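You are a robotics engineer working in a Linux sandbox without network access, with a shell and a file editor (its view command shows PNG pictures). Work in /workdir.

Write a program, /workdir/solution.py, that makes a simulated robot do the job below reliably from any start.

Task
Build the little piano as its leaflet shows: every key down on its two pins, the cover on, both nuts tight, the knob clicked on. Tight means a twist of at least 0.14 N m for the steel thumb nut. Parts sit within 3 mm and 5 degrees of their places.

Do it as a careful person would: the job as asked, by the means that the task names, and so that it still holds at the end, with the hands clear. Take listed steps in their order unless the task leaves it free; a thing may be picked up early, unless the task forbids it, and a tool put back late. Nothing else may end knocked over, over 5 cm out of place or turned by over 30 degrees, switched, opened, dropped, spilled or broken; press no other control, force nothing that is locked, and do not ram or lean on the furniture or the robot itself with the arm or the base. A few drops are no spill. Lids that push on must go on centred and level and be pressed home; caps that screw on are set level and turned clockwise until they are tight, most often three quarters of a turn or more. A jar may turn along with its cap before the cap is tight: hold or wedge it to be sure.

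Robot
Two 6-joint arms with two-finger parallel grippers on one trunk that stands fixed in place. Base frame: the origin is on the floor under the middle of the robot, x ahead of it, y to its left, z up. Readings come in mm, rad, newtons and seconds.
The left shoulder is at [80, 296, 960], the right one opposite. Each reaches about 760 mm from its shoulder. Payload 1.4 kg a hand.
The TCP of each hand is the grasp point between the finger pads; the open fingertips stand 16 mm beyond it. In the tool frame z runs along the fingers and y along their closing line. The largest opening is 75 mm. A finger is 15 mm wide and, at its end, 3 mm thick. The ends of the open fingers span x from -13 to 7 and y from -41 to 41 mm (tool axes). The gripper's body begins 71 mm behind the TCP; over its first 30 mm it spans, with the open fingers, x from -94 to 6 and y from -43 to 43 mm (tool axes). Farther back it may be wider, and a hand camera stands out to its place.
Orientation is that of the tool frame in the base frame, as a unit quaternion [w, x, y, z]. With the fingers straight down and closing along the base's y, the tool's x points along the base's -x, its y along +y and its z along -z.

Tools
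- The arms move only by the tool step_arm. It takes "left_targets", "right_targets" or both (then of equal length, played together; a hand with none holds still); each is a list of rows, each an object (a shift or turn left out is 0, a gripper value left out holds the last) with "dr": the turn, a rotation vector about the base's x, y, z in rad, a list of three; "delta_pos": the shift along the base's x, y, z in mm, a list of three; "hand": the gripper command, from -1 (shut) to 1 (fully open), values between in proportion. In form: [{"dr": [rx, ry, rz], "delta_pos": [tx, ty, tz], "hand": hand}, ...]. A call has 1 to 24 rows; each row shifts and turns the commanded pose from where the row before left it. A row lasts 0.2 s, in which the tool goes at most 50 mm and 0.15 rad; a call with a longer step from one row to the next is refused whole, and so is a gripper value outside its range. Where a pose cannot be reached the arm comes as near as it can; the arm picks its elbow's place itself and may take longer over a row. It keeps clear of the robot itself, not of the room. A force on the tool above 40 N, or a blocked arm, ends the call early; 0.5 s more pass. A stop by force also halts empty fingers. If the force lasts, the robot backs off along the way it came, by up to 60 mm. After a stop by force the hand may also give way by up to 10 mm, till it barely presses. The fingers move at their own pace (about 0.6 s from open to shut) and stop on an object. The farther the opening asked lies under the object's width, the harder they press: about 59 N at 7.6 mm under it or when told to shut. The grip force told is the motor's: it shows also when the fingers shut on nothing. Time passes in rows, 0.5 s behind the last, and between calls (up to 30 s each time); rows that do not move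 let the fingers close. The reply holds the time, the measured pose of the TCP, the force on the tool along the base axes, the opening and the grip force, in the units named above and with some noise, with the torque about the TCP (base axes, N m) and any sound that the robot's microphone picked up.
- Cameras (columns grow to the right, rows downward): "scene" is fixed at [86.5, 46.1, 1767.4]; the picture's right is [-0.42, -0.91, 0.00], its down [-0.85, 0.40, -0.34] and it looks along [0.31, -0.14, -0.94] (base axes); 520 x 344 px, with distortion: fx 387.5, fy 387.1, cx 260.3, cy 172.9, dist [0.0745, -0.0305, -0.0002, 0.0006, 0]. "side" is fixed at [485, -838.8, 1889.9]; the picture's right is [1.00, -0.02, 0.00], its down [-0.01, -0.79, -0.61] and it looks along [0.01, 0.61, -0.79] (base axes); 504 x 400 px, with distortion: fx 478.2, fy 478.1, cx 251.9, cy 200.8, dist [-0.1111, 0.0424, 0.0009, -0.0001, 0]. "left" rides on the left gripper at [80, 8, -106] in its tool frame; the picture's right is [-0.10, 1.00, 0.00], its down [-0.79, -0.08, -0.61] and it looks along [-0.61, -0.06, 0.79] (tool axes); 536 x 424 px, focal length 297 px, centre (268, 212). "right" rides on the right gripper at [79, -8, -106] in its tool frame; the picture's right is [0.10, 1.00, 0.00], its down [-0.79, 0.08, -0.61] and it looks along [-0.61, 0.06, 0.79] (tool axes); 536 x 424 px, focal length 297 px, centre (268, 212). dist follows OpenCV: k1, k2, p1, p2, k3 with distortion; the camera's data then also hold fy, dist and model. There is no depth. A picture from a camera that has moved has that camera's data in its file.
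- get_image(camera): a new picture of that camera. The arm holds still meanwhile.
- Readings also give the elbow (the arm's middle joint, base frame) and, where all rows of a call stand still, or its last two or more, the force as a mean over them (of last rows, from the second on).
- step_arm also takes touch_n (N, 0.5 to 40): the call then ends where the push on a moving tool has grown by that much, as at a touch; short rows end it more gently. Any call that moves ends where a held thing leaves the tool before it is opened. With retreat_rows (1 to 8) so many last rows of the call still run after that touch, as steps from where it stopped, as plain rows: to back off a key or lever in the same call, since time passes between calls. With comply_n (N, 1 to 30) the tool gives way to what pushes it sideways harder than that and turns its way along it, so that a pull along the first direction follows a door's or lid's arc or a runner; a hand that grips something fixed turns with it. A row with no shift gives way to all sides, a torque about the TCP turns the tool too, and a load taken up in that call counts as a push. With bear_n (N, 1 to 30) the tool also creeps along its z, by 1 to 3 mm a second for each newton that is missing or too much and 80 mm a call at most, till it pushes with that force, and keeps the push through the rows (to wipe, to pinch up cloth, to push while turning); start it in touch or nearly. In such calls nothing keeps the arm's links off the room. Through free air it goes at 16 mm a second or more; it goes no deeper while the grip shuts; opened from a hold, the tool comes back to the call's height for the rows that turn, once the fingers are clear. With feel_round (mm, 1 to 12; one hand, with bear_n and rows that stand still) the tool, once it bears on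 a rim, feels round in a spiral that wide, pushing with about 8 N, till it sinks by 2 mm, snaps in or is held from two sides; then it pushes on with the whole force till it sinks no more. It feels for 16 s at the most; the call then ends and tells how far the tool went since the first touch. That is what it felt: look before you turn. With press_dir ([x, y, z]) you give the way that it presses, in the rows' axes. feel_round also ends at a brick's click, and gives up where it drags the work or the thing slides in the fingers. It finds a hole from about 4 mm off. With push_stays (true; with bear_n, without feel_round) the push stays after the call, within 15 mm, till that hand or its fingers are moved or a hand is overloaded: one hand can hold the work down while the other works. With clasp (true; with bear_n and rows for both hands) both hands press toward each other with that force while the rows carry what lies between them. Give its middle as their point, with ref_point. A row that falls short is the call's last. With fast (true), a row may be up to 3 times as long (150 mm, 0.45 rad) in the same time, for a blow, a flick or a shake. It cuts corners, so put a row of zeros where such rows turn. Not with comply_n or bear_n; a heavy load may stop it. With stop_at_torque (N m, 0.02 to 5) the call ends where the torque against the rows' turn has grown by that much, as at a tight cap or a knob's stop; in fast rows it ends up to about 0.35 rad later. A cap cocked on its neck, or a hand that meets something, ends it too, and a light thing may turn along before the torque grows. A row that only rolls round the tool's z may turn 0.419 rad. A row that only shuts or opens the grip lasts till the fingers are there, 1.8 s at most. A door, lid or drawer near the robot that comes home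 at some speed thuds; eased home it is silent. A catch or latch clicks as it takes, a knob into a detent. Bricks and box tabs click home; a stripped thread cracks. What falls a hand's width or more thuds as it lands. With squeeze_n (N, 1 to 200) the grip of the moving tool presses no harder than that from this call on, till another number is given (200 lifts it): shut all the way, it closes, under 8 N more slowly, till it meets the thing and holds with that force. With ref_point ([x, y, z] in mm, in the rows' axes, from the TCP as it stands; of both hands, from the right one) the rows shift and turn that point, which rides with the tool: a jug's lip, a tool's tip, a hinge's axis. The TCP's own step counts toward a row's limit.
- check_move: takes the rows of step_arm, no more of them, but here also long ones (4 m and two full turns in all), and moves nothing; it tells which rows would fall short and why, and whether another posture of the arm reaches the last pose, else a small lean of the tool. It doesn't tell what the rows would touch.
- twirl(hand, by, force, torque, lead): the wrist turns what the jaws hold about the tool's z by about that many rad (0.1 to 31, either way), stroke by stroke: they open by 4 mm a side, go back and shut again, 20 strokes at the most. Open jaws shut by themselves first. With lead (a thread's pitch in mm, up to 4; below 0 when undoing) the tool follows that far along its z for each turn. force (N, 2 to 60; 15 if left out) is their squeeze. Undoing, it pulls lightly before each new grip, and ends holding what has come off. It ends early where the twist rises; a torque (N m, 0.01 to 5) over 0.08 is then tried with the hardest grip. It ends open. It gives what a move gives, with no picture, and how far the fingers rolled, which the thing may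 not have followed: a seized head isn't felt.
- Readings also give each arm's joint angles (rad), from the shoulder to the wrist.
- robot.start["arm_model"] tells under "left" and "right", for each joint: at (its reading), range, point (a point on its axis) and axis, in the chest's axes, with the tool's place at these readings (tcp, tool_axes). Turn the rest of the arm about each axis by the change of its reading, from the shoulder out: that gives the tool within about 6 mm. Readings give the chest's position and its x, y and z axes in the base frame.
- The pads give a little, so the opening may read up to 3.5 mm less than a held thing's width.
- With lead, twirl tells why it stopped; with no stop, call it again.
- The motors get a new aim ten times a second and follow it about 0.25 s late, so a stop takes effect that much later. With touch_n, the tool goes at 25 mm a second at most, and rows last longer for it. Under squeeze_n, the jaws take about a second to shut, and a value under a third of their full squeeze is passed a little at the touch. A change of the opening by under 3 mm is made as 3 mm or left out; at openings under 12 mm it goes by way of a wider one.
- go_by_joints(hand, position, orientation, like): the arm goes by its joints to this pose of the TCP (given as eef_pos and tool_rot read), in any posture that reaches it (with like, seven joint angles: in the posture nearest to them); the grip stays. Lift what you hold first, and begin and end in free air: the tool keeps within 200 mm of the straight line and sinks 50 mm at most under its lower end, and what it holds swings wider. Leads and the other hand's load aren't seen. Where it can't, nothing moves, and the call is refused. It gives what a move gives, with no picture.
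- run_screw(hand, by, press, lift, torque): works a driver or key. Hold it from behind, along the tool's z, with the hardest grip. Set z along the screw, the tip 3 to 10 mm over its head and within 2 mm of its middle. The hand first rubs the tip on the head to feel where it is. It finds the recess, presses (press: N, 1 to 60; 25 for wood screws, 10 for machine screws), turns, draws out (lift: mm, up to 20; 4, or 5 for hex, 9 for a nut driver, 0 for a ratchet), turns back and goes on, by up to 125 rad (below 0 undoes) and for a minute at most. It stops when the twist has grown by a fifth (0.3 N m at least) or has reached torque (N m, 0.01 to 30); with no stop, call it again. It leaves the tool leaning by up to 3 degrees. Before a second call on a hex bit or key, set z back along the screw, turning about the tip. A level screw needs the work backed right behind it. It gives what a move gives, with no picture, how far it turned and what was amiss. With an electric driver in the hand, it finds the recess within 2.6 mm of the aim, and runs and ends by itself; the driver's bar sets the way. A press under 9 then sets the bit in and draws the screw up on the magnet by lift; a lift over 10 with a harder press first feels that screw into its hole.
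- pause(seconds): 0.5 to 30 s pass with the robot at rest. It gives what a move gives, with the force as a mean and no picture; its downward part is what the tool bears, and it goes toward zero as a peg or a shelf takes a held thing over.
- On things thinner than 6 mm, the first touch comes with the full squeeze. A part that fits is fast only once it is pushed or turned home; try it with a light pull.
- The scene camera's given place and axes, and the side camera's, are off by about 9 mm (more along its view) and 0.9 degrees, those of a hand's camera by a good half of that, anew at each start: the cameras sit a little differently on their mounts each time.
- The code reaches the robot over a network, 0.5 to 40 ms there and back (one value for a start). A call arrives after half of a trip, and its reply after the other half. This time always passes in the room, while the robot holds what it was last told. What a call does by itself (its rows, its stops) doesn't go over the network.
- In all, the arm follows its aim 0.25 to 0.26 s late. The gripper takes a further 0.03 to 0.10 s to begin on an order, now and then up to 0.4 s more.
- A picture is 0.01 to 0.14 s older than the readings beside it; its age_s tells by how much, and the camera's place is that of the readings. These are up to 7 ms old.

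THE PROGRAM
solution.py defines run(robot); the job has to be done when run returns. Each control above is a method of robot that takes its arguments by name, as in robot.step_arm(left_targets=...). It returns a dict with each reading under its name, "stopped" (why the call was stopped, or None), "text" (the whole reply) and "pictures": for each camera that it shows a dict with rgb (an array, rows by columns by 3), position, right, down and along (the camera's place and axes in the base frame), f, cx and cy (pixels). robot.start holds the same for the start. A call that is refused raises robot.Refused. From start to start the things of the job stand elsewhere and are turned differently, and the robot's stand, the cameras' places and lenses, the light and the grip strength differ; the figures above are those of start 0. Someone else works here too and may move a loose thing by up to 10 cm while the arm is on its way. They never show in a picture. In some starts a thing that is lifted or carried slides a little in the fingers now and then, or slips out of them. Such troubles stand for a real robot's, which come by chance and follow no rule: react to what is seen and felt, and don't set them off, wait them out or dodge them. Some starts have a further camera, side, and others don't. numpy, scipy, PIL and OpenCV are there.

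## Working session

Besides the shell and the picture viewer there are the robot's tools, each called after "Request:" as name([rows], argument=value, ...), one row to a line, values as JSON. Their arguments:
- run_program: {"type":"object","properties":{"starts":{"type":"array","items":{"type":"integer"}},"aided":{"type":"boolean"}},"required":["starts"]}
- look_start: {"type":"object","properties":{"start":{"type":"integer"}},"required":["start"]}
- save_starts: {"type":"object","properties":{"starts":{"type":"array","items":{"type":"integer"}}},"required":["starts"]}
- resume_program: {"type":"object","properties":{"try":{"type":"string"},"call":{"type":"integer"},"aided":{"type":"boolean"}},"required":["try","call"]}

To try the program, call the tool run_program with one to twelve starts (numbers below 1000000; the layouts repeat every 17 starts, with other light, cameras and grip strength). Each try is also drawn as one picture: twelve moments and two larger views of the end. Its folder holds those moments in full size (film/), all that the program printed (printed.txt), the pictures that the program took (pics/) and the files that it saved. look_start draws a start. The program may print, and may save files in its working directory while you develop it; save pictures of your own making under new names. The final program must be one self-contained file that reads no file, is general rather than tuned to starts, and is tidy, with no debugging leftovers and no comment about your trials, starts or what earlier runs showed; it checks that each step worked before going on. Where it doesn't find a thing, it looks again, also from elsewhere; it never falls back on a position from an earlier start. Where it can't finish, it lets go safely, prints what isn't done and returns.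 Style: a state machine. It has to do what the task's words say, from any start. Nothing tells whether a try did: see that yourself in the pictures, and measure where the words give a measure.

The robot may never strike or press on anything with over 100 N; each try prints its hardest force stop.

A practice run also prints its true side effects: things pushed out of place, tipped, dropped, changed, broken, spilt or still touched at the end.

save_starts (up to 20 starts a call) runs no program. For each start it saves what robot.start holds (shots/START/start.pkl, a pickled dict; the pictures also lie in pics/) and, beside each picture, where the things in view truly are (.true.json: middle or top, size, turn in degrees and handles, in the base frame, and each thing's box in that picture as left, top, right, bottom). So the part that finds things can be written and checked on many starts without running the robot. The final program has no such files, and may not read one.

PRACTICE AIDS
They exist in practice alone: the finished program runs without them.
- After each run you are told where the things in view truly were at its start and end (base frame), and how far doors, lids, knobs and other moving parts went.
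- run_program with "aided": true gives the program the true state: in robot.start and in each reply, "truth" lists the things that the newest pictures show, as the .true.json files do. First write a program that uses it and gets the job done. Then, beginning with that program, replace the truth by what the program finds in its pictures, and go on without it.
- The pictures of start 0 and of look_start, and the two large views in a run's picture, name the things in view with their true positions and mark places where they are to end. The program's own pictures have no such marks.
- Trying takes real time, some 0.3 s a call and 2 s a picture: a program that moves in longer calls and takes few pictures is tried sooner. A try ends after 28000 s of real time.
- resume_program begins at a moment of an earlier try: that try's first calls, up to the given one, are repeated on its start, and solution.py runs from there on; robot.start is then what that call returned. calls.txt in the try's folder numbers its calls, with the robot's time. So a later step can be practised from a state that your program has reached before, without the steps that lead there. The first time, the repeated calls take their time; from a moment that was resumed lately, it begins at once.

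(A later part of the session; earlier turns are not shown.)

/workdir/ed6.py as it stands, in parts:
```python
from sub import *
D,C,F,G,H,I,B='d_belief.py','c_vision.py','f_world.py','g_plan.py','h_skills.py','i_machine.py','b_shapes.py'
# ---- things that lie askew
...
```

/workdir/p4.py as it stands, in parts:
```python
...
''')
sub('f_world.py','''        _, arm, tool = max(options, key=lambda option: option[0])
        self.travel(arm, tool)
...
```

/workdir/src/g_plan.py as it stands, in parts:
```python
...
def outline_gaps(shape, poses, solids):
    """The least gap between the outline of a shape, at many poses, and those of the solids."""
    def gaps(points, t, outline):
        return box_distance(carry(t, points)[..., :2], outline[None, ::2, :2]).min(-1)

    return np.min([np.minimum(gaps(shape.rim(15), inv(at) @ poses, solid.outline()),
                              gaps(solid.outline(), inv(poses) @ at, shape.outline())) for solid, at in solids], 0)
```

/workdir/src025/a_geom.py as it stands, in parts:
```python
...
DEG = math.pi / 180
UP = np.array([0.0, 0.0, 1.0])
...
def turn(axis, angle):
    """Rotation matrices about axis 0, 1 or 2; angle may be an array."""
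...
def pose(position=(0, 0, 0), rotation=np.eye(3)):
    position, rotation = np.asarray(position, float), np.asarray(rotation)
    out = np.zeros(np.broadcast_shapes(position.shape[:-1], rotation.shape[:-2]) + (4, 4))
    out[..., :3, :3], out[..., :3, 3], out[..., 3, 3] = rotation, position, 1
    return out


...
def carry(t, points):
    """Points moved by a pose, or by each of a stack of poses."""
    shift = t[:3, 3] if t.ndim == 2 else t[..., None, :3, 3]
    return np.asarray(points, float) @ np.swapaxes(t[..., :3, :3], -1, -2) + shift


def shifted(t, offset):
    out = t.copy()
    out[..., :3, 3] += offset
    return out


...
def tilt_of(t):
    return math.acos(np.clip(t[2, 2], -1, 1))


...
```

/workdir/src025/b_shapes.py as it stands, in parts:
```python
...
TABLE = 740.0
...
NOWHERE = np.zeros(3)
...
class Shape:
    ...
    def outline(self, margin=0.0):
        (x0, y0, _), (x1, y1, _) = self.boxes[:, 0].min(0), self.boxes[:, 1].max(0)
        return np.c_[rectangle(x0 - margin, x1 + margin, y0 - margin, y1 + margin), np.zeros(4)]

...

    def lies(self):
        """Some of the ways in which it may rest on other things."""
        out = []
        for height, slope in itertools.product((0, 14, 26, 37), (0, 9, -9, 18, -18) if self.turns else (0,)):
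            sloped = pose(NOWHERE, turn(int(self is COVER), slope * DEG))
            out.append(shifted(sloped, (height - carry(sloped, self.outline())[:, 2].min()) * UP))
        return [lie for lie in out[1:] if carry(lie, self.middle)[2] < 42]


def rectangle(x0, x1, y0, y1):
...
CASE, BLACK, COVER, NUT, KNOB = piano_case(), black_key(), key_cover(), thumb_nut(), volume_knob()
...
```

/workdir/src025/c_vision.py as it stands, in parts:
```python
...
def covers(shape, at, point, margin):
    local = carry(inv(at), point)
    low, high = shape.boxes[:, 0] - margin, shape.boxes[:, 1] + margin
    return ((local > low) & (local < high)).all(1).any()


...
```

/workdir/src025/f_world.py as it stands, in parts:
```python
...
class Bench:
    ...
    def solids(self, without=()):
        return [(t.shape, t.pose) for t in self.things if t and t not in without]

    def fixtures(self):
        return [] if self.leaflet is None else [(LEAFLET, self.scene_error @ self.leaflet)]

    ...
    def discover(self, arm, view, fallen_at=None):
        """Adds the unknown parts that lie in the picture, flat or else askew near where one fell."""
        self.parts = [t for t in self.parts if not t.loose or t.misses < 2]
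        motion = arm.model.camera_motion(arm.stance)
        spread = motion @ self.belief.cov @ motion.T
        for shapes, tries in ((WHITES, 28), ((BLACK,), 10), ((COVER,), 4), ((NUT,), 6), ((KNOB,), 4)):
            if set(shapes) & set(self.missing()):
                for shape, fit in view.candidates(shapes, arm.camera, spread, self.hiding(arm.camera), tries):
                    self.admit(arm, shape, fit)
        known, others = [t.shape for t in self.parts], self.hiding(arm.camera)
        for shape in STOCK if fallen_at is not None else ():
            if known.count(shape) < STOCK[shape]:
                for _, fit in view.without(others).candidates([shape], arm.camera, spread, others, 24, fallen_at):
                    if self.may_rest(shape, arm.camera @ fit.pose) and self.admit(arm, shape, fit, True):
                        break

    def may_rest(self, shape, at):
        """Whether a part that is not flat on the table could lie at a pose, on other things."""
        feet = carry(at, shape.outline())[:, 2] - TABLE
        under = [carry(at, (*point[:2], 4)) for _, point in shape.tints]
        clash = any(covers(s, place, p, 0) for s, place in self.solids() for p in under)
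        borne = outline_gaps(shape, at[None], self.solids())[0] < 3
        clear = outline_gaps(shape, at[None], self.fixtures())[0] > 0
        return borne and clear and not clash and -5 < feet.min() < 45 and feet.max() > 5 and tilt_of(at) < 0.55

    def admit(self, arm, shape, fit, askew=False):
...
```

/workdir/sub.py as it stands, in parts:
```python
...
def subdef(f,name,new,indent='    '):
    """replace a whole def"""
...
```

Request:
run_program(starts=[93,94,1011,1028,1045,1012], aided=true)

```text
start 93: the program ran to its end; ended at 493 s after 197 calls; force stops 0; side effects: none; picture: runs/026_start93/film.png
truly, at the start (base frame, mm): red piano case middle [524.0, -9.0, 766.0], turned 135.0 degrees; white piano key middle [361.0, -181.0, 746.0], turned -135.0 degrees; white piano key middle [308.0, -29.0, 746.0], turned -38.0 degrees; white piano key middle [505.0, -230.0, 746.0], turned 156.0 degrees; white piano key middle [237.0, 35.0, 746.0], turned -46.0 degrees; white piano key middle [597.0, -258.0, 746.0], turned -38.0 degrees; white piano key middle [457.0, -156.0, 746.0], turned -41.0 degrees; white piano key middle [275.0, 7.0, 746.0], turned -49.0 degrees; white piano key middle [383.0, -94.0, 746.0], turned 5.0 degrees; black piano key middle [347.0, 119.0, 750.0], turned -48.0 degrees; black piano key middle [533.0, 152.0, 750.0], turned 82.0 degrees; black piano key middle [299.0, 239.0, 750.0], turned -32.0 degrees; black piano key middle [375.0, 325.0, 750.0], turned -104.0 degrees; black piano key middle [202.0, 193.0, 750.0], turned 24.0 degrees; grey key cover middle [681.0, -270.0, 747.0], turned -135.0 degrees; steel thumb nut middle [673.0, -188.0, 747.0], turned 0.0 degrees
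truly, at the end (base frame, mm): red piano case middle [524.0, -9.0, 766.0], turned 135.0 degrees; white piano key middle [361.0, -181.0, 746.0], turned -135.0 degrees; white piano key middle [308.0, -29.0, 746.0], turned -38.0 degrees; white piano key middle [505.0, -230.0, 746.0], turned 156.0 degrees; white piano key middle [237.0, 35.0, 746.0], turned -46.0 degrees; white piano key middle [597.0, -258.0, 746.0], turned -38.0 degrees; white piano key middle [457.0, -156.0, 746.0], turned -41.0 degrees; white piano key middle [275.0, 7.0, 746.0], turned -49.0 degrees; white piano key middle [383.0, -94.0, 746.0], turned 5.0 degrees; black piano key middle [347.0, 119.0, 750.0], turned -48.0 degrees; black piano key middle [533.0, 152.0, 750.0], turned 82.0 degrees; black piano key middle [299.0, 239.0, 750.0], turned -32.0 degrees; black piano key middle [375.0, 325.0, 750.0], turned -104.0 degrees; black piano key middle [202.0, 193.0, 750.0], turned 24.0 degrees; grey key cover middle [490.0, -34.0, 774.0], turned 135.0 degrees; steel thumb nut middle [673.0, -188.0, 747.0], turned 0.0 degrees
[197 544s] END count 14 troubles 0

start 94: the program ran to its end; ended at 1649 s after 1166 calls; force stops 0; side effects: none; picture: runs/026_start94/film.png
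truly, at the start (base frame, mm): red piano case middle [602.0, 109.0, 766.0], turned -138.0 degrees; white piano key middle [437.0, -43.0, 746.0], turned -39.0 degrees; white piano key middle [421.0, 243.0, 746.0], turned 29.0 degrees; white piano key middle [698.0, -148.0, 746.0], turned -31.0 degrees; white piano key middle [277.0, 142.0, 746.0], turned -57.0 degrees; white piano key middle [494.0, 177.0, 746.0], turned -41.0 degrees; white piano key middle [694.0, 40.0, 746.0], turned 140.0 degrees; white piano key middle [371.0, 86.0, 746.0], turned -45.0 degrees; white piano key middle [402.0, 8.0, 746.0], turned -35.0 degrees; black piano key middle [392.0, 350.0, 750.0], turned 132.0 degrees; black piano key middle [412.0, 475.0, 750.0], turned -129.0 degrees; black piano key middle [315.0, 419.0, 750.0], turned 148.0 degrees; black piano key middle [308.0, 278.0, 750.0], turned -132.0 degrees; black piano key middle [219.0, 234.0, 750.0], turned -67.0 degrees; grey key cover middle [721.0, -24.0, 747.0], turned 49.0 degrees; steel thumb nut middle [439.0, -117.0, 747.0], turned 95.0 degrees
truly, at the end (base frame, mm): red piano case middle [602.0, 109.0, 766.0], turned -138.0 degrees; white piano key middle [437.0, -43.0, 746.0], turned -39.0 degrees; white piano key middle [421.0, 243.0, 746.0], turned 29.0 degrees; white piano key middle [698.0, -148.0, 746.0], turned -31.0 degrees; white piano key middle [277.0, 142.0, 746.0], turned -57.0 degrees; white piano key middle [494.0, 177.0, 746.0], turned -41.0 degrees; white piano key middle [694.0, 40.0, 746.0], turned 140.0 degrees; white piano key middle [371.0, 86.0, 746.0], turned -45.0 degrees; white piano key middle [402.0, 8.0, 746.0], turned -35.0 degrees; black piano key middle [392.0, 350.0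, 750.0], turned 132.0 degrees; black piano key middle [412.0, 475.0, 750.0], turned -129.0 degrees; black piano key middle [315.0, 419.0, 750.0], turned 148.0 degrees; black piano key middle [308.0, 278.0, 750.0], turned -132.0 degrees; black piano key middle [219.0, 234.0, 750.0], turned -67.0 degrees; grey key cover middle [576.0, -95.0, 747.0], turned 3.0 degrees; steel thumb nut middle [439.0, -117.0, 747.0], turned 95.0 degrees
Stopped because no move brings the cover to its seat. Not done: cover
[1166 1610s] END count 13 troubles 11

start 1011: the program ran to its end; ended at 405 s after 161 calls; force stops 0; side effects: none; picture: runs/026_start1011/film.png
truly, at the start (base frame, mm): red piano case middle [524.0, -9.0, 766.0], turned 135.0 degrees; white piano key middle [361.0, -181.0, 746.0], turned -135.0 degrees; white piano key middle [308.0, -29.0, 746.0], turned -38.0 degrees; white piano key middle [505.0, -230.0, 746.0], turned 156.0 degrees; white piano key middle [237.0, 35.0, 746.0], turned -46.0 degrees; white piano key middle [597.0, -258.0, 746.0], turned -38.0 degrees; white piano key middle [457.0, -156.0, 746.0], turned -41.0 degrees; white piano key middle [275.0, 7.0, 746.0], turned -49.0 degrees; white piano key middle [383.0, -94.0, 746.0], turned 5.0 degrees; black piano key middle [347.0, 119.0, 750.0], turned -48.0 degrees; black piano key middle [533.0, 152.0, 750.0], turned 82.0 degrees; black piano key middle [299.0, 239.0, 750.0], turned -32.0 degrees; black piano key middle [375.0, 325.0, 750.0], turned -104.0 degrees; black piano key middle [202.0, 193.0, 750.0], turned 24.0 degrees; grey key cover middle [681.0, -270.0, 747.0], turned -135.0 degrees; steel thumb nut middle [673.0, -188.0, 747.0], turned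 0.0 degrees
truly, at the end (base frame, mm): red piano case middle [524.0, -9.0, 766.0], turned 135.0 degrees; white piano key middle [361.0, -181.0, 746.0], turned -135.0 degrees; white piano key middle [308.0, -29.0, 746.0], turned -38.0 degrees; white piano key middle [505.0, -230.0, 746.0], turned 156.0 degrees; white piano key middle [237.0, 35.0, 746.0], turned -46.0 degrees; white piano key middle [597.0, -258.0, 746.0], turned -38.0 degrees; white piano key middle [457.0, -156.0, 746.0], turned -41.0 degrees; white piano key middle [275.0, 7.0, 746.0], turned -49.0 degrees; white piano key middle [383.0, -94.0, 746.0], turned 5.0 degrees; black piano key middle [347.0, 119.0, 750.0], turned -48.0 degrees; black piano key middle [533.0, 152.0, 750.0], turned 82.0 degrees; black piano key middle [299.0, 239.0, 750.0], turned -32.0 degrees; black piano key middle [375.0, 325.0, 750.0], turned -104.0 degrees; black piano key middle [202.0, 193.0, 750.0], turned 24.0 degrees; grey key cover middle [490.0, -34.0, 774.0], turned 135.0 degrees; steel thumb nut middle [673.0, -188.0, 747.0], turned 0.0 degrees
[161 464s] END count 14 troubles 0

start 1028: the program ran to its end; ended at 570 s after 246 calls; force stops 0; side effects: none; picture: runs/026_start1028/film.png
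truly, at the start (base frame, mm): red piano case middle [524.0, -9.0, 766.0], turned 135.0 degrees; white piano key middle [361.0, -181.0, 746.0], turned -135.0 degrees; white piano key middle [308.0, -29.0, 746.0], turned -38.0 degrees; white piano key middle [505.0, -230.0, 746.0], turned 156.0 degrees; white piano key middle [237.0, 35.0, 746.0], turned -46.0 degrees; white piano key middle [597.0, -258.0, 746.0], turned -38.0 degrees; white piano key middle [457.0, -156.0, 746.0], turned -41.0 degrees; white piano key middle [275.0, 7.0, 746.0], turned -49.0 degrees; white piano key middle [383.0, -94.0, 746.0], turned 5.0 degrees; black piano key middle [347.0, 119.0, 750.0], turned -48.0 degrees; black piano key middle [533.0, 152.0, 750.0], turned 82.0 degrees; black piano key middle [299.0, 239.0, 750.0], turned -32.0 degrees; black piano key middle [375.0, 325.0, 750.0], turned -104.0 degrees; black piano key middle [202.0, 193.0, 750.0], turned 24.0 degrees; grey key cover middle [681.0, -270.0, 747.0], turned -135.0 degrees; steel thumb nut middle [673.0, -188.0, 747.0], turned 0.0 degrees
truly, at the end (base frame, mm): red piano case middle [524.0, -9.0, 766.0], turned 135.0 degrees; white piano key middle [361.0, -181.0, 746.0], turned -135.0 degrees; white piano key middle [308.0, -29.0, 746.0], turned -38.0 degrees; white piano key middle [505.0, -230.0, 746.0], turned 156.0 degrees; white piano key middle [237.0, 35.0, 746.0], turned -46.0 degrees; white piano key middle [597.0, -258.0, 746.0], turned -38.0 degrees; white piano key middle [457.0, -156.0, 746.0], turned -41.0 degrees; white piano key middle [275.0, 7.0, 746.0], turned -49.0 degrees; white piano key middle [383.0, -94.0, 746.0], turned 5.0 degrees; black piano key middle [347.0, 119.0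, 750.0], turned -48.0 degrees; black piano key middle [533.0, 152.0, 750.0], turned 82.0 degrees; black piano key middle [299.0, 239.0, 750.0], turned -32.0 degrees; black piano key middle [375.0, 325.0, 750.0], turned -104.0 degrees; black piano key middle [202.0, 193.0, 750.0], turned 24.0 degrees; grey key cover middle [490.0, -34.0, 774.0], turned 135.0 degrees; steel thumb nut middle [673.0, -188.0, 747.0], turned 0.0 degrees
[246 630s] END count 14 troubles 0

start 1045: the program ran to its end; ended at 1973 s after 724 calls; force stops 0; side effects: none; picture: runs/026_start1045/film.png
truly, at the start (base frame, mm): red piano case middle [524.0, -9.0, 766.0], turned 135.0 degrees; white piano key middle [361.0, -181.0, 746.0], turned -135.0 degrees; white piano key middle [308.0, -29.0, 746.0], turned -38.0 degrees; white piano key middle [505.0, -230.0, 746.0], turned 156.0 degrees; white piano key middle [237.0, 35.0, 746.0], turned -46.0 degrees; white piano key middle [597.0, -258.0, 746.0], turned -38.0 degrees; white piano key middle [457.0, -156.0, 746.0], turned -41.0 degrees; white piano key middle [275.0, 7.0, 746.0], turned -49.0 degrees; white piano key middle [383.0, -94.0, 746.0], turned 5.0 degrees; black piano key middle [347.0, 119.0, 750.0], turned -48.0 degrees; black piano key middle [533.0, 152.0, 750.0], turned 82.0 degrees; black piano key middle [299.0, 239.0, 750.0], turned -32.0 degrees; black piano key middle [375.0, 325.0, 750.0], turned -104.0 degrees; black piano key middle [202.0, 193.0, 750.0], turned 24.0 degrees; grey key cover middle [681.0, -270.0, 747.0], turned -135.0 degrees; steel thumb nut middle [673.0, -188.0, 747.0], turned 0.0 degrees
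truly, at the end (base frame, mm): red piano case middle [524.0, -9.0, 766.0], turned 135.0 degrees; white piano key middle [361.0, -181.0, 746.0], turned -135.0 degrees; white piano key middle [308.0, -29.0, 746.0], turned -38.0 degrees; white piano key middle [505.0, -230.0, 746.0], turned 156.0 degrees; white piano key middle [237.0, 35.0, 746.0], turned -46.0 degrees; white piano key middle [293.0, 152.0, 746.0], turned -51.0 degrees; white piano key middle [457.0, -156.0, 746.0], turned -41.0 degrees; white piano key middle [275.0, 7.0, 746.0], turned -49.0 degrees; white piano key middle [383.0, -94.0, 746.0], turned 5.0 degrees; black piano key middle [347.0, 119.0, 750.0], turned -48.0 degrees; black piano key middle [533.0, 152.0, 750.0], turned 82.0 degrees; black piano key middle [299.0, 239.0, 750.0], turned -32.0 degrees; black piano key middle [375.0, 325.0, 750.0], turned -104.0 degrees; black piano key middle [202.0, 193.0, 750.0], turned 24.0 degrees; grey key cover middle [490.0, -34.0, 774.0], turned 135.0 degrees; steel thumb nut middle [672.0, -187.0, 747.0], turned 0.0 degrees
[724 1846s] END count 14 troubles 0

start 1012: the program ran to its end; ended at 1601 s after 1177 calls; force stops 0; side effects: none; picture: runs/026_start1012/film.png
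truly, at the start (base frame, mm): red piano case middle [602.0, 109.0, 766.0], turned -138.0 degrees; white piano key middle [437.0, -43.0, 746.0], turned -39.0 degrees; white piano key middle [421.0, 243.0, 746.0], turned 29.0 degrees; white piano key middle [698.0, -148.0, 746.0], turned -31.0 degrees; white piano key middle [277.0, 142.0, 746.0], turned -57.0 degrees; white piano key middle [494.0, 177.0, 746.0], turned -41.0 degrees; white piano key middle [694.0, 40.0, 746.0], turned 140.0 degrees; white piano key middle [371.0, 86.0, 746.0], turned -45.0 degrees; white piano key middle [402.0, 8.0, 746.0], turned -35.0 degrees; black piano key middle [392.0, 350.0, 750.0], turned 132.0 degrees; black piano key middle [412.0, 475.0, 750.0], turned -129.0 degrees; black piano key middle [315.0, 419.0, 750.0], turned 148.0 degrees; black piano key middle [308.0, 278.0, 750.0], turned -132.0 degrees; black piano key middle [219.0, 234.0, 750.0], turned -67.0 degrees; grey key cover middle [721.0, -24.0, 747.0], turned 49.0 degrees; steel thumb nut middle [439.0, -117.0, 747.0], turned 95.0 degrees
truly, at the end (base frame, mm): red piano case middle [602.0, 109.0, 766.0], turned -138.0 degrees; white piano key middle [437.0, -43.0, 746.0], turned -39.0 degrees; white piano key middle [421.0, 243.0, 746.0], turned 29.0 degrees; white piano key middle [698.0, -148.0, 746.0], turned -31.0 degrees; white piano key middle [277.0, 142.0, 746.0], turned -57.0 degrees; white piano key middle [494.0, 177.0, 746.0], turned -41.0 degrees; white piano key middle [694.0, 40.0, 746.0], turned 140.0 degrees; white piano key middle [371.0, 86.0, 746.0], turned -45.0 degrees; white piano key middle [402.0, 8.0, 746.0], turned -35.0 degrees; black piano key middle [392.0, 350.0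, 750.0], turned 132.0 degrees; black piano key middle [412.0, 475.0, 750.0], turned -129.0 degrees; black piano key middle [315.0, 419.0, 750.0], turned 148.0 degrees; black piano key middle [308.0, 278.0, 750.0], turned -132.0 degrees; black piano key middle [219.0, 234.0, 750.0], turned -67.0 degrees; grey key cover middle [587.0, -72.0, 747.0], turned 9.0 degrees; steel thumb nut middle [439.0, -117.0, 747.0], turned 95.0 degrees
Stopped because no move brings the cover to its seat. Not done: cover
[1177 1614s] END count 13 troubles 11
```

```bash
cd /workdir; cut -c1-170 runs/026_start94/notes.txt | sed -n 1,75p
```

```text
[23 74s] calibrated True left [ 0.1  0.4 -0.2  2.5 -2.1 -1.9]
[46 128s] calibrated True right [-0.5 -1.3  0.3 -0.1  1.1 -0.3]
[113 429s] survey True [] 17
[114 430s] == ck 114 CHOOSE 13
[114 430s] FERRY cover [720. -25.] 48 R at [-101.    0.   20.] yaw -0 tilt 45 [631. -91.]
[133 450s]   grasp w 49.2 off [ 0.3 -0.5 -1.6]
[136 456s]    held [ 0.2 -0.3  1.1  0.  -0.6 -0. ] 49.2 - 1
[138 462s]    held = 49.2 - 1
[156 483s]   laid
[157 484s] == ck 157 CHOOSE 13
[157 484s] FERRY cover [632. -91.] 24 R at [-26.  -0.  20.] yaw -0 tilt 35 [ 561. -101.]
[174 500s]   grasp w 48.8 off [ 0.6  0.4 -1. ]
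[177 507s]    held [ 1.4  0.1  0.   0.  -0.1  0. ] 48.8 - 1
[179 515s]    held = 48.8 - 1
[193 530s]   laid
[194 531s] == ck 194 CHOOSE 13
[194 531s] FERRY cover [ 561. -101.] -40 R at [-26.  -0.  20.] yaw 0 tilt 35 [644. -74.]
[212 547s]   grasp w 48.8 off [ 0.8 -0.6 -0.3]
[214 551s]    held [-0.1  0.1 -0.4  0.3  0.1 -0.1] 48.8 - 1
[216 558s]    held = 48.8 case 2
[230 574s]   laid
[231 575s] == ck 231 CHOOSE 13
[231 575s] FERRY cover [644. -75.] 24 R at [-26.   0.  20.] yaw -0 tilt 35 [582. -72.]
[244 587s]   grasp w 48.8 off [-1.6  0.  -0.8]
[246 590s]    held [ 0.4  0.1 -0.1  0.1  0.   0.1] 48.8 - 1
[248 594s]    held = 48.8 case 2
[265 612s]   laid
[266 613s] == ck 266 CHOOSE 13
[266 613s] FERRY cover [581. -72.] 4 R at [-26.   0.  20.] yaw -0 tilt 35 [627. -82.]
[284 628s]   grasp w 48.8 off [ 0.2 -1.2 -0.3]
[286 631s]    held [-0.   0.  -0.6  0.4  0.1 -0.1] 48.8 case 2
[288 635s]    held = 48.8 case 2
[305 654s]   laid
[306 655s] == ck 306 CHOOSE 13
[306 655s] FERRY cover [627. -83.] 24 R at [-26.   0.  20.] yaw 0 tilt 35 [640. -79.]
[321 668s]   grasp w 48.8 off [-0.3 -0.2 -2.1]
[324 672s]    held [ 0.5  0.1 -0.3  0.1  0.1  0.1] 48.8 - 1
[326 676s]    held = 48.8 - 1
[342 692s]   laid
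[343 693s] == ck 343 CHOOSE 13
[343 695s] FETCH cover [640. -80.] 26 R at [102.   4.  20.] yaw 98 tilt 57 [-72. -35.   0.]
[367 725s]   pushed
[375 744s] survey True [] 17
[376 745s] == ck 376 CHOOSE 13
[376 746s] FERRY cover [ 582. -115.] 29 R at [-25.   0.  21.] yaw 0 tilt 24 [566. -96.]
[391 761s]   grasp w 48.8 off [-1.3  0.2 -0.9]
[393 764s]    held [ 0.   0.1 -0.   0.1  0.1 -0.1] 48.8 case 2
[396 773s]    held = 48.8 case 2
[410 789s]   laid
[411 790s] == ck 411 CHOOSE 13
[411 790s] FERRY cover [566. -96.] -41 R at [-25.   0.  21.] yaw 0 tilt 24 [573. -89.]
[425 801s]   grasp w 49.2 off [ 0.6 -0.2  0.2]
[427 804s]    held [ 0.4  0.  -0.  -0.   0.1  0.1] 49.2 case 2
[429 809s]    held = 49.2 case 1
[442 822s]   laid
[443 823s] == ck 443 CHOOSE 13
[443 823s] FERRY cover [572. -90.] -3 R at [-25.  -0.  21.] yaw 0 tilt 24 [574. -93.]
[459 836s]   grasp w 49.2 off [ 0.  -0.8  0.2]
[461 839s]    held [ 0.8  0.2 -0.1  0.3 -0.1  0.3] 49.2 case 1
[463 842s]    held = 49.2 case 2
[476 854s]   laid
[477 855s] == ck 477 CHOOSE 13
[477 855s] FERRY cover [573. -94.] 6 R at [-25.  -0.  21.] yaw 0 tilt 24 [571. -77.]
[494 869s]   grasp w 48.8 off [-1.4 -0.8 -0.5]
[496 871s]    held [ 0.   0.  -0.2  0.   0.1  0. ] 48.8 case 1
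[498 875s]    held = 48.8 case 2
[516 894s]   laid
[517 895s] == ck 517 CHOOSE 13
[517 895s] FERRY cover [571. -76.] 12 R at [ 5.  0. 20.] yaw -0 tilt 35 [603. -58.]
[533 909s]   grasp w 48.8 off [-0.4 -0.3 -0.7]
[536 913s]    held [ 0.1  0.  -0.3  0.  -0.1 -0.2] 48.8 case 2
[538 918s]    held = 48.8 case 3
[556 937s]   laid
[557 938s] == ck 557 CHOOSE 13
[557 938s] FERRY cover [603. -58.] 2 R at [ 5.  0. 20.] yaw 0 tilt 35 [610. -78.]
```

```bash
cd /workdir && cut -c1-170 runs/026_start1045/notes.txt | grep -v "held\|height" | sed -n 1,90p; echo; cut -c1-170 runs/026_start1028/notes.txt | grep -v "held\|height"
```

```text
[24 70s] calibrated True right [-0.3  0.2 -0.9  6.   1.1  0.6]
[46 132s] calibrated True left [-0.8 -0.8 -0.1  1.6  1.3  1.9]
[87 320s] survey True [] 17
[88 321s] == ck 88 CHOOSE 13
[88 321s] MOUNT cover [ 668. -272.] -135 R at [15.  0. 20.] yaw 180 tilt 35 
[105 343s]   grasp w 49.0 off [ 1.7 -0.5 -0.3]
[109 349s] TROUBLE SET_DOWN 13 the cover slipped out of the fingers
[209 692s] survey False ['cover'] 16
[210 696s] == ck 210 CHOOSE 13
[210 696s] TROUBLE CHOOSE 13 no cover was found
[302 955s] survey False ['cover'] 16
[303 956s] == ck 303 CHOOSE 13
[303 956s] TROUBLE CHOOSE 13 no cover was found
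[387 1210s] survey False ['cover'] 16
[388 1212s] == ck 388 CHOOSE 13
[388 1212s] TROUBLE CHOOSE 13 no cover was found
[457 1434s] survey True [] 17
[458 1435s] == ck 458 CHOOSE 13
[458 1437s] FETCH cover [ 644. -272.] -130 R at [-97. -38.  22.] yaw 146 tilt 51 [ 22. -37. -11.]
[462 1445s] TROUBLE FETCH 13 the cover is not where it was
[513 1591s] survey True [] 17
[514 1592s] == ck 514 CHOOSE 13
[514 1592s] MOUNT cover [ 657. -286.] -134 R at [15.  0. 20.] yaw 180 tilt 35 
[543 1613s]   grasp w 49.7 off [ 0.6 -1.3 -3.1]
[547 1618s] TROUBLE SET_DOWN 13 the cover slipped out of the fingers
[554 1637s] survey True [] 17
[555 1638s] == ck 555 CHOOSE 13
[555 1640s] FERRY white key D/G/A [ 585. -258.] -38 R at [  0. -44.  19.] yaw 90 tilt 12 [281. 154.]
[573 1657s]   grasp w 7.7 off [-1.8 -0.9 -3.7]
[603 1693s]   laid
[604 1694s] == ck 604 CHOOSE 13
[604 1698s] FERRY nut [ 698. -112.] 0 R at [-5. -4. 18.] yaw 36 tilt 45 [364.  78.]
[618 1712s]   grasp w 19.1 off [ 0.1 -2.   3. ]
[639 1740s]   laid
[640 1740s] == ck 640 CHOOSE 13
[640 1743s] FETCH cover [ 638. -294.] -104 R at [-0. 27. 24.] yaw 104 tilt 35 [-78.  19.   0.]
[666 1773s]   pushed
[672 1784s] survey True [] 17
[673 1785s] == ck 673 CHOOSE 13
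[673 1785s] MOUNT cover [ 572. -258.] -140 R at [14.  0. 21.] yaw 180 tilt 24 
[687 1797s]   grasp w 49.1 off [-0.7 -1.3  0.4]
[720 1841s]   touch -0.01
[721 1841s]   measure 1.9
[721 1841s]   leans [-0.]
[722 1842s] == ck 722 CHOOSE 14
[724 1846s] END count 14 troubles 0

[23 75s] calibrated True left [ 0.1 -1.   0.2  1.5  1.3  1.9]
[48 136s] calibrated True right [-0.6  0.1  0.3  5.1  1.2  0.5]
[115 403s] survey True [] 17
[116 404s] == ck 116 CHOOSE 13
[116 404s] MOUNT cover [ 665. -273.] -136 R at [15.  0. 20.] yaw 180 tilt 35 
[133 426s]   grasp w 49.0 off [ 0.8 -1.  -2.8]
[165 483s]    rock
[167 489s]    rock
[203 549s]    orbit 3.0
[205 558s]    orbit 5.0
[230 602s]    orbit 3.0
[235 611s]    rock
[242 623s]   touch 0.59
[243 624s]   measure 1.59
[243 624s]   leans [-0.]
[244 625s] == ck 244 CHOOSE 14
[246 630s] END count 14 troubles 0
```

```bash
cd /workdir && cat pm2.py | head -30; cat tr.py; python tr.py 026_start1045 100 112; python tr.py 026_start1045 540 548
```

```text
# pm2.py cols scale run:lo-hi[:n] ... ; env CROP
from dev import *
ims=[];sc=float(sys.argv[2]);c=[int(x) for x in os.environ.get('CROP','0,0,536,424').split(',')]
for a in sys.argv[3:]:
    p=a.split(':');d=glob.glob('runs/*'+p[0])[-1] if not p[0].startswith('0') else glob.glob('runs/'+p[0]+'*')[0]
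    import re
    L=pickle.load(open(d+'/log.pkl','rb'));base=int(re.findall(r'\[(\d+)',open(d+'/notes.txt').read())[0]) if L[0][2]['time_s']>.01 else 0
    lo,hi=map(int,p[1].split('-'));K=[i for i in range(lo,min(hi+1,len(L)+base)) if L[i-base][0]=='get_image' and L[i-base][1]['camera'] in('left','right')]
    if len(p)>2: K=[K[j] for j in np.linspace(0,len(K)-1,int(p[2])).astype(int)]
    for i in K:
        rgb=list(L[i-base][2]['pictures'].values())[0]['rgb']
        im=cv2.rotate((255*(rgb[...,::-1]/255)**.75).astype(np.uint8),cv2.ROTATE_180)[c[1]:c[3],c[0]:c[2]];im=cv2.resize(im,None,fx=sc,fy=sc,interpolation=cv2.INTER_CUBIC);cv2.putText(im,f'{p[0][-2:]} {i}',(3,14),0,.5,(0,255,255),1);ims.append(im)
cv2.imwrite('v/a.png',mont(ims,int(sys.argv[1])))
# tr.py run lo hi : per call true-ish tool position, commanded shift, force
from dev import *
import re
d=glob.glob('runs/'+sys.argv[1]+'*')[0];lo,hi=int(sys.argv[2]),int(sys.argv[3]);L=pickle.load(open(d+'/log.pkl','rb'))
base=int(re.findall(r'\[(\d+)',open(d+'/notes.txt').read())[0]) if L[0][2]['time_s']>.01 else 0
cks=sorted((int(re.findall(r'ck(\d+)',f)[0]),f) for f in glob.glob(d+'/ck*.pkl'));f=([f for n,f in cks if n>=hi] or [cks[-1][1]])[0];m=restore(f);b=m.bench
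for i in range(lo,hi+1):
    n,kw,o=L[i-base]
    if n=='get_image' or isinstance(o,str): print(i,n,o if isinstance(o,str) else '');continue
    side=kw.get('hand') or ('left' if 'left_targets' in kw else 'right');a=b.arms[side=='right'];a.read(o);rows=kw.get(side+'_targets',[])
    s=np.sum([r['delta_pos'] for r in rows],0) if rows else n
    tip=carry(a.tool,np.vstack([x[2:5] for x in finger_outlines(a.width)]))[:,2].min()-TABLE
    print(i,side[0],len(rows),np.round(s,1) if rows else n,a.tool[:3,3].round(1),'tip',round(tip,1),'w',a.width,'F',a.force.round(0),o['stopped'] or '')
100 r 2 [ 0.2 -1.1 -1.8] [ 665.5 -283.7  767.2] tip 13.0 w 63.9 F [-4. -1.  0.] 
101 r 2 [-0.  -1.2 -1.8] [ 666.2 -284.7  766.6] tip 12.3 w 63.9 F [-1. -0.  0.] 
102 r 2 [-0.3 -1.2 -1.7] [ 666.2 -286.   766.4] tip 12.1 w 63.9 F [0. 1. 0.] 
103 r 2 [-0.2 -0.6 -1.6] [ 666.5 -286.9  765.1] tip 10.8 w 63.9 F [-3.  1.  0.] 
104 r 2 [-0.4  0.  -1.3] [ 665.  -287.6  760. ] tip 5.6 w 63.9 F [2. 1. 0.] 
105 r 2 [0 0 0] [ 664.2 -287.8  759.6] tip 5.2 w 49.0 F [ 0. -0.  0.] 
106 r 7 [-0.5  0.1 27.6] [ 661.8 -287.6  782.8] tip 28.2 w 49.0 F [-3.  0. -1.] 
107 get_image 
108 r 24 [-202.9   67.6  118.4] [ 606.8 -306.5  851.1] tip 96.5 w 0.0 F [ 4. -0.  2.] stopped in row 6 (right hand): the held thing left the tool; the commanded pose is now the measured one
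109 r 0 pause [ 604.4 -306.5  848. ] tip 93.4 w 0.0 F [ 3. -0.  1.] 
110 r 24 [-46.4  91.2   4.6] [ 553.6 -217.8  844.2] tip 90.1 w 4.0 F [ 3. -0.  0.] 
111 r 9 [0.2 1.  0.2] [ 554.4 -216.2  844.9] tip 90.9 w 4.0 F [ 1.  0. -0.] 
112 get_image 
540 r 2 [-0.3 -0.6 -0.4] [ 641.3 -301.3  761. ] tip 6.7 w 63.5 F [0. 0. 1.] 
541 r 2 [-0.4 -0.4 -0.4] [ 641.2 -301.2  760.4] tip 6.1 w 63.5 F [0. 0. 0.] 
542 r 2 [-0.2 -0.2 -1.3] [ 639.9 -301.1  757.1] tip 2.7 w 63.5 F [1. 0. 0.] 
543 r 2 [0 0 0] [ 639.4 -301.   756.6] tip 2.1 w 49.7 F [ 2. -0.  1.] 
544 r 7 [ 0.6 -0.2 28.3] [ 635.2 -300.8  774.9] tip 20.1 w 49.5 F [-2.  0. -2.] 
545 get_image 
546 r 24 [-188.5   43.9  123.9] [ 632.  -300.8  837.6] tip 83.2 w 0.0 F [-4.  1. -1.] stopped in row 5 (right hand): the held thing left the tool; the commanded pose is now the measured one
547 r 0 pause [ 632.  -300.8  837.8] tip 83.4 w 0.0 F [-3.  0. -0.] 
548 r 24 [-110.1   39.9   94.8] [ 524.5 -266.7  931.1] tip 177.8 w 4.0 F [3. 1. 0.] 
```

```bash
cd /workdir && python pm2.py 3 0.95 026_start1045:88-108 026_start1045:514-546
```

```text
(no output)
```

View /workdir/v/a.png

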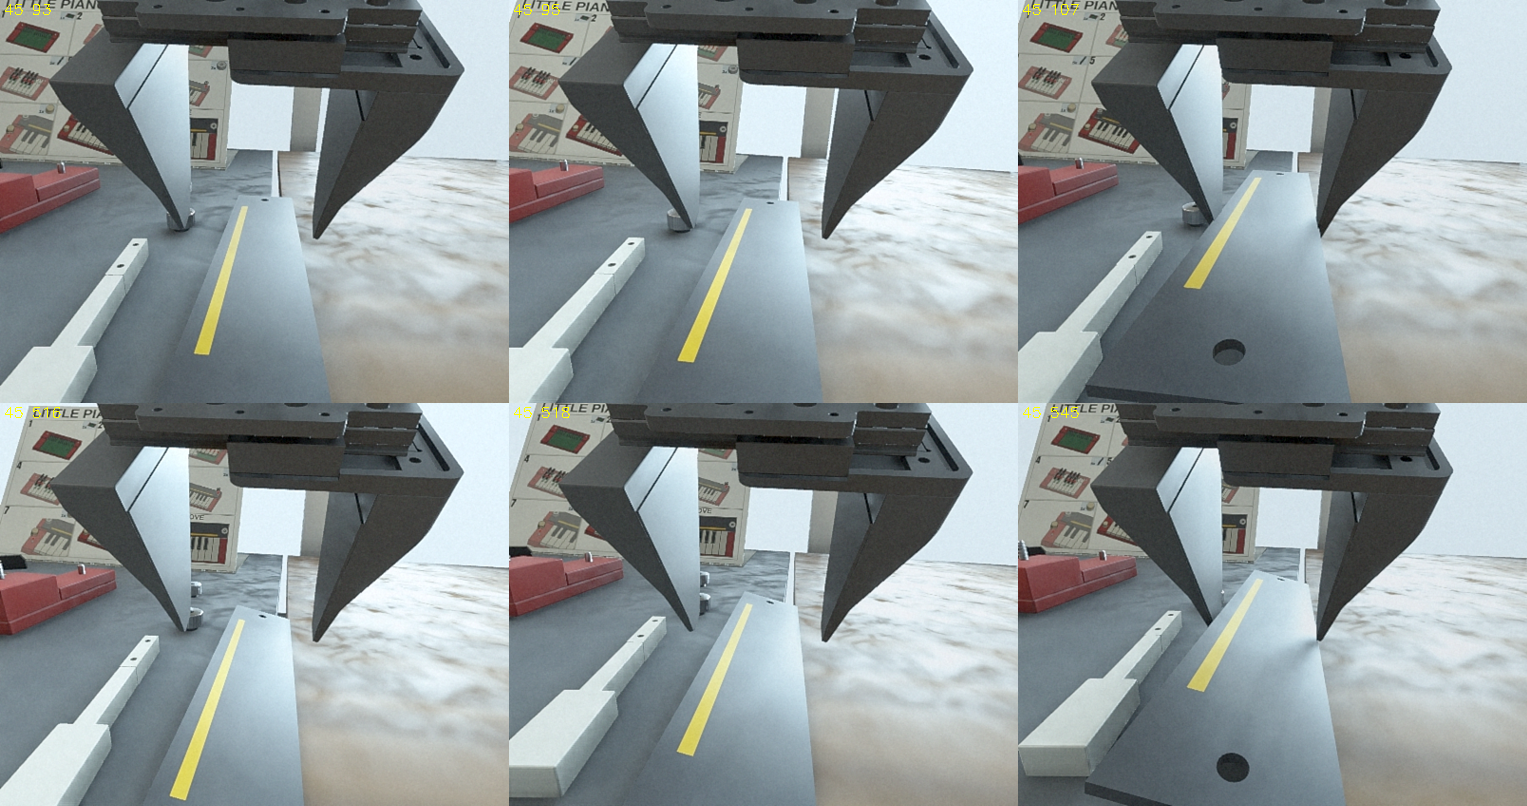

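```bash
cd /workdir && grep -H "slipped" runs/0{19,20,21,22,24,25,26}*/notes.txt | cut -c1-120; grep -h -B3 "cover slipped" runs/0{19,20,21,22,24}*/notes.txt | cut -c1-130; cat z5.py
```

```text
runs/020_start34/notes.txt:[1300 3038s] TROUBLE FERRY 13 the cover slipped out of the fingers
runs/020_start38/notes.txt:[937 1882s] TROUBLE SET_DOWN 13 the cover slipped out of the fingers
runs/020_start43/notes.txt:[272 741s] TROUBLE SET_DOWN 2 the white key E/B slipped out of the fingers
runs/021_start51/notes.txt:[551 949s] TROUBLE SET_DOWN 6 the white key E/B slipped out of the fingers
runs/021_start57/notes.txt:[718 955s] TROUBLE FERRY 13 the cover slipped out of the fingers
runs/021_start60/notes.txt:[1015 1515s] TROUBLE FERRY 12 the black key slipped out of the fingers
runs/021_start60/notes.txt:[1178 1967s] TROUBLE FERRY 13 the cover slipped out of the fingers
runs/022_start65/notes.txt:[1453 2860s] TROUBLE MOUNT 14 the nut slipped out of the fingers
runs/022_start68/notes.txt:[125 525s] TROUBLE SET_DOWN 0 the white key C/F slipped out of the fingers
runs/022_start68/notes.txt:[332 824s] TROUBLE SET_DOWN 3 the white key C/F slipped out of the fingers
runs/022_start68/notes.txt:[380 1012s] TROUBLE FERRY 4 the white key D/G/A slipped out of the fingers
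runs/022_start68/notes.txt:[477 1234s] TROUBLE SET_DOWN 4 the white key D/G/A slipped out of the fingers
runs/022_start68/notes.txt:[649 1610s] TROUBLE PUT_BACK 4 the white key D/G/A slipped out of the fingers
runs/022_start68/notes.txt:[678 1663s] TROUBLE SET_DOWN 4 the white key D/G/A slipped out of the fingers
runs/022_start68/notes.txt:[717 1834s] TROUBLE SET_DOWN 6 the white key E/B slipped out of the fingers
runs/022_start68/notes.txt:[945 2378s] TROUBLE SET_DOWN 7 the top white key slipped out of the fingers
runs/022_start68/notes.txt:[978 2436s] TROUBLE FERRY 7 the top white key slipped out of the fingers
runs/022_start68/notes.txt:[1019 2554s] TROUBLE SET_DOWN 8 the black key slipped out of the fingers
runs/022_start68/notes.txt:[1055 2681s] TROUBLE SET_DOWN 8 the black key slipped out of the fingers
runs/022_start68/notes.txt:[1083 2775s] TROUBLE FERRY 8 the black key slipped out of the fingers
runs/022_start68/notes.txt:[1108 2815s] TROUBLE SET_DOWN 8 the black key slipped out of the fingers
runs/022_start68/notes.txt:[1133 2871s] TROUBLE FERRY 8 the black key slipped out of the fingers
runs/022_start69/notes.txt:[119 487s] TROUBLE FERRY 13 the top white key slipped out of the fingers
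runs/022_start69/notes.txt:[262 711s] TROUBLE SET_DOWN 13 the cover slipped out of the fingers
runs/022_start69/notes.txt:[474 1231s] TROUBLE TIGHTEN 15 the nut slipped out of the fingers
runs/022_start69/notes.txt:[500 1267s] TROUBLE FERRY 15 the nut slipped out of the fingers
runs/022_start69/notes.txt:[523 1302s] TROUBLE FERRY 15 the nut slipped out of the fingers
runs/022_start74/notes.txt:[153 525s] TROUBLE SET_DOWN 1 the white key D/G/A slipped out of the fingers
runs/022_start74/notes.txt:[221 650s] TROUBLE SET_DOWN 1 the white key D/G/A slipped out of the fingers
runs/022_start74/notes.txt:[246 695s] TROUBLE FERRY 1 the white key D/G/A slipped out of the fingers
runs/022_start74/notes.txt:[421 1132s] TROUBLE FERRY 2 the white key E/B slipped out of the fingers
runs/022_start74/notes.txt:[559 1517s] TROUBLE SET_DOWN 2 the white key E/B slipped out of the fingers
runs/022_start74/notes.txt:[584 1558s] TROUBLE FERRY 2 the white key E/B slipped out of the fingers
runs/022_start74/notes.txt:[608 1613s] TROUBLE SET_DOWN 2 the white key E/B slipped out of the fingers
runs/022_start74/notes.txt:[638 1669s] TROUBLE SET_DOWN 2 the white key E/B slipped out of the fingers
runs/022_start74/notes.txt:[663 1721s] TROUBLE SET_DOWN 2 the white key E/B slipped out of the fingers
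runs/022_start74/notes.txt:[686 1771s] TROUBLE FERRY 2 the white key E/B slipped out of the fingers
runs/022_start78/notes.txt:[1163 2460s] TROUBLE TIGHTEN 14 the nut slipped out of the fingers
runs/024_start81/notes.txt:[1065 2095s] TROUBLE SET_DOWN 13 the cover slipped out of the fingers
runs/026_start1045/notes.txt:[109 349s] TROUBLE SET_DOWN 13 the cover slipped out of the fingers
runs/026_start1045/notes.txt:[547 1618s] TROUBLE SET_DOWN 13 the cover slipped out of the fingers
runs/026_start94/notes.txt:[701 1097s] TROUBLE FERRY 13 the cover slipped out of the fingers
runs/026_start94/notes.txt:[893 1316s] TROUBLE FERRY 13 the cover slipped out of the fingers
runs/026_start94/notes.txt:[980 1411s] TROUBLE FERRY 13 the cover slipped out of the fingers
[1296 3032s]   grasp w 49.0 off [-0.5  1.3  0.6]
[1298 3034s]    held [ 0.3  0.  -0.2 -0.  -0.2  0.3] 49.0 1
[1299 3037s]   stopped: step_arm stopped in row 7 (right hand): the held thing left the tool; the commanded pose is now the measur
[1300 3038s] TROUBLE FERRY 13 the cover slipped out of the fingers
--
[933 1878s]   grasp w 49.3 off [ 1.1 -0.6 -2.2]
[935 1880s]    held [ 0.2  0.7  0.   0.2  0.1 -0.7] 49.3 1
[936 1882s]   stopped: step_arm stopped in row 5 (right hand): the held thing left the tool; the commanded pose is now the measure
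[937 1882s] TROUBLE SET_DOWN 13 the cover slipped out of the fingers
--
[701 942s] FERRY cover [ 641. -204.] -150 R at [14. -0. 21.] yaw 180 tilt 24 [ 635. -183.]
[716 953s]   grasp w 48.9 off [ 0.2  0.1 -1.2]
[717 954s]   stopped: step_arm stopped in row 6 (right hand): the held thing left the tool; the commanded pose is now the measured
[718 955s] TROUBLE FERRY 13 the cover slipped out of the fingers
--
[1173 1961s]   grasp w 49.1 off [-0.9  1.  -1.2]
[1176 1965s]    held [ 0.1 -0.2  0.9 -0.1 -0.4 -0.1] 49.1 - 0
[1177 1966s]   stopped: step_arm stopped in row 4 (right hand): the held thing left the tool; the commanded pose is now the measur
[1178 1967s] TROUBLE FERRY 13 the cover slipped out of the fingers
--
[259 704s]   grasp w 49.1 off [-0.2  0.4 -1.2]
[261 707s]    held [ 0.6  0.  -0.1  0.2 -0.1 -0.2] 49.1 - 0
[262 711s] DROPTEST cover [ 447. -117.   66.] 10 20
[262 711s] TROUBLE SET_DOWN 13 the cover slipped out of the fingers
--
[1061 2091s]   grasp w 48.9 off [-0.3 -0.7 -0. ]
[1063 2093s]    held [-0.6  0.  -0.5 -0.  -0.1 -0.1] 48.9 - 1
[1064 2095s]   stopped: step_arm stopped in row 6 (right hand): the held thing left the tool; the commanded pose is now the measur
[1065 2095s] TROUBLE SET_DOWN 13 the cover slipped out of the fingers
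from dev import *
d,ck,lo,hi=sys.argv[1],sys.argv[2],int(sys.argv[3]),int(sys.argv[4]);lost=np.r_[float(sys.argv[5]),float(sys.argv[6]),TABLE]
L,m=load('runs/'+d,glob.glob(f'runs/{d}/ck{ck}_*')[0]);b=m.bench
print([s.name for s in b.missing()],len(b.parts))
ims=[]
for i,a,v in views(L,b,lo,hi):
    a.model.begin_picture(a.stance);n0=list(b.parts);b.hints=[];t0=time.time()
    _,seen=b.look(a,v)
    if b.missing(): b.discover(a,v,lost)
    new=[t for t in b.parts if t not in n0];ask=[t for t in b.parts if t.askew]
    dist=np.linalg.norm(a.camera[:3,3]-lost)
    print(i,round(dist),round(time.time()-t0,1),'new',[(t.shape.name,t.askew) for t in new],'hints',[(s.name[:12],at[:3,3].round().tolist()) for s,at in b.hints],[(t.middle.round(1).tolist(),round(tilt_of(t.pose)/DEG,1),t in seen,t.misses) for t in ask])
    if (new or ask or b.hints) and len(ims)<6:
        im=canvas(v,1.3)
        for s,at in [(t.shape,t.pose) for t in set(new+ask)]: drawfit(im,v,s,inv(a.camera)@at,sc=1.3)
        for s,at in b.hints: drawfit(im,v,s,inv(a.camera)@at,sc=1.3,col=(0,0,255))
        ims.append(up(im,i))
if ims: cv2.imwrite('v/a.png',mont(ims,3))grep: runs/025*/notes.txt: No such file or directory
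```

```bash
cd /workdir && cat > ed8.py <<'EOF'
from sub import *
subdef('b_shapes.py','lies','''def lies(self):
    """Some of the ways in which it may rest on other things; the cover also with a rib sunk in a gap."""
    out = []
    for height, slope in itertools.product((0, 14, 26, 37), (0, 9, -9, 18, -18) if self.turns else (0,)):
        sloped = pose(NOWHERE, turn(int(self is COVER), slope * DEG))
        out.append(shifted(sloped, (height - carry(sloped, self.outline())[:, 2].min()) * UP))
    if self is COVER:
        out += [pose((0, 0, height), turn(0, roll * DEG)) for height in (-5, 5) for roll in (15, -15)]
    return [lie for lie in out[1:] if carry(lie, self.middle)[2] < 42]''')
subdef('f_world.py','may_rest','''def may_rest(self, shape, at):
    """Whether a part that is not flat on the table could lie at a pose: on other things, or the cover in a gap."""
    feet = carry(at, shape.outline())[:, 2] - TABLE
    under = [carry(at, (*point[:2], 4)) for _, point in shape.tints]
    clash = any(covers(s, place, p, 0) for s, place in self.solids() for p in under)
    borne = outline_gaps(shape, at[None], self.solids())[0] < 3 and -5 < feet.min() < 45 and feet.max() > 5
    sunk = shape is COVER and -16 < feet.min() < 3 and np.ptp(feet) > 5
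    clear = outline_gaps(shape, at[None], self.fixtures())[0] > 0
    return (borne or sunk) and clear and not clash and tilt_of(at) < 0.55''')
EOF
python ed8.py && ./build.sh exp/go.py && timeout 550 python z5.py 026_start1045 210 110 160 600 -300 | cut -c1-220; cat t5.py | head -40
```

```text
['cover'] 16
112 274 4.7 new [] hints [('cover', [648.0, -285.0, 734.0]), ('cover', [648.0, -285.0, 734.0]), ('cover', [619.0, -254.0, 755.0])] []
115 256 1.8 new [('cover', True)] hints [] [([647.3, -285.2, 734.7], 12.5, False, 0)]
119 331 0.2 new [] hints [] [([647.0, -285.4, 734.6], 12.5, True, 0)]
121 276 0.1 new [] hints [] [([646.9, -285.6, 734.5], 12.6, True, 0)]
124 263 0.2 new [] hints [] [([647.0, -285.5, 734.5], 12.6, True, 0)]
126 290 0.1 new [] hints [] [([647.0, -285.5, 734.5], 12.6, True, 0)]
129 237 0.2 new [] hints [] [([647.0, -285.5, 734.5], 12.6, True, 0)]
132 251 0.1 new [] hints [] [([647.0, -285.5, 734.5], 12.6, True, 0)]
135 315 0.2 new [] hints [] [([647.1, -285.4, 734.5], 12.6, False, 0)]
138 274 0.1 new [] hints [] [([647.1, -285.5, 734.5], 12.6, True, 0)]
141 295 0.1 new [] hints [] [([647.0, -285.5, 734.5], 12.6, False, 0)]
144 428 0.1 new [] hints [] [([647.1, -285.5, 734.5], 12.6, False, 0)]
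148 533 0.2 new [] hints [] [([647.1, -285.4, 734.5], 12.6, False, 0)]
153 636 0.2 new [] hints [] [([647.1, -285.4, 734.5], 12.6, False, 0)]
156 704 0.1 new [] hints [] [([647.1, -285.4, 734.5], 12.6, False, 0)]
158 526 0.1 new [] hints [] [([647.1, -285.3, 734.5], 12.6, False, 0)]
from bed2 import *
for n in [int(x) for x in sys.argv[2:]] or range(17):
    b,P=make(n,None if sys.argv[1]=='-' else n+int(sys.argv[1]));m=Assembly.__new__(Assembly);m.bench=b;m.planner=P;m.count=m.moves=0;t0=time.time();out=[]
    for it in range(90):
        try: s=m.choose()
        except Trouble as e: out.append(f'!!{m.count} {e}');break
        p=m.plan
        if s is State.FINISH: break
        if s is State.MOUNT: p[0].sit(b.case,m.step.seat);b.marks+=[p[0]]*(p[0].shape in WHITES);m.count+=1;m.moves=0;out.append(p[1].arm.side[0].upper())
        if s is State.FERRY: p[0].lay(p[2],1,.01);out.append('f' if p[0].shape is m.step.shape else 'c')
        if s is State.FETCH:
            T=p[0].pose@p[1].pose;pt=carry(inv(p[3][0]),P.hooked[-1]);h=min(HOOKS[p[0].shape],key=lambda h:np.linalg.norm(h[:2]-pt[:2]))
            o=overhang(T[None,:3,:3],p[0].pose[:3,:2]@h[2:])[0] if any(h[2:]) else 9
            p[0].lay(p[3][-1],1,.01);out.append(f"<{p[0].shape.name[:3]}{180-tilt_of(p[1].pose)/DEG:.0f} {pt[0]:.0f},{pt[1]:.0f} o{o:.1f}>")
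        if s is State.MOVE_CASE: out.append(f'M({np.linalg.norm(carry(p[1],CASE.middle)-b.case.middle):.0f},{wrap(yaw_of(p[1])-yaw_of(b.case.pose))/DEG:.0f})');b.case.lay(p[1],1,.01)
    print(n,''.join(out),round(time.time()-t0),flush=True)
```

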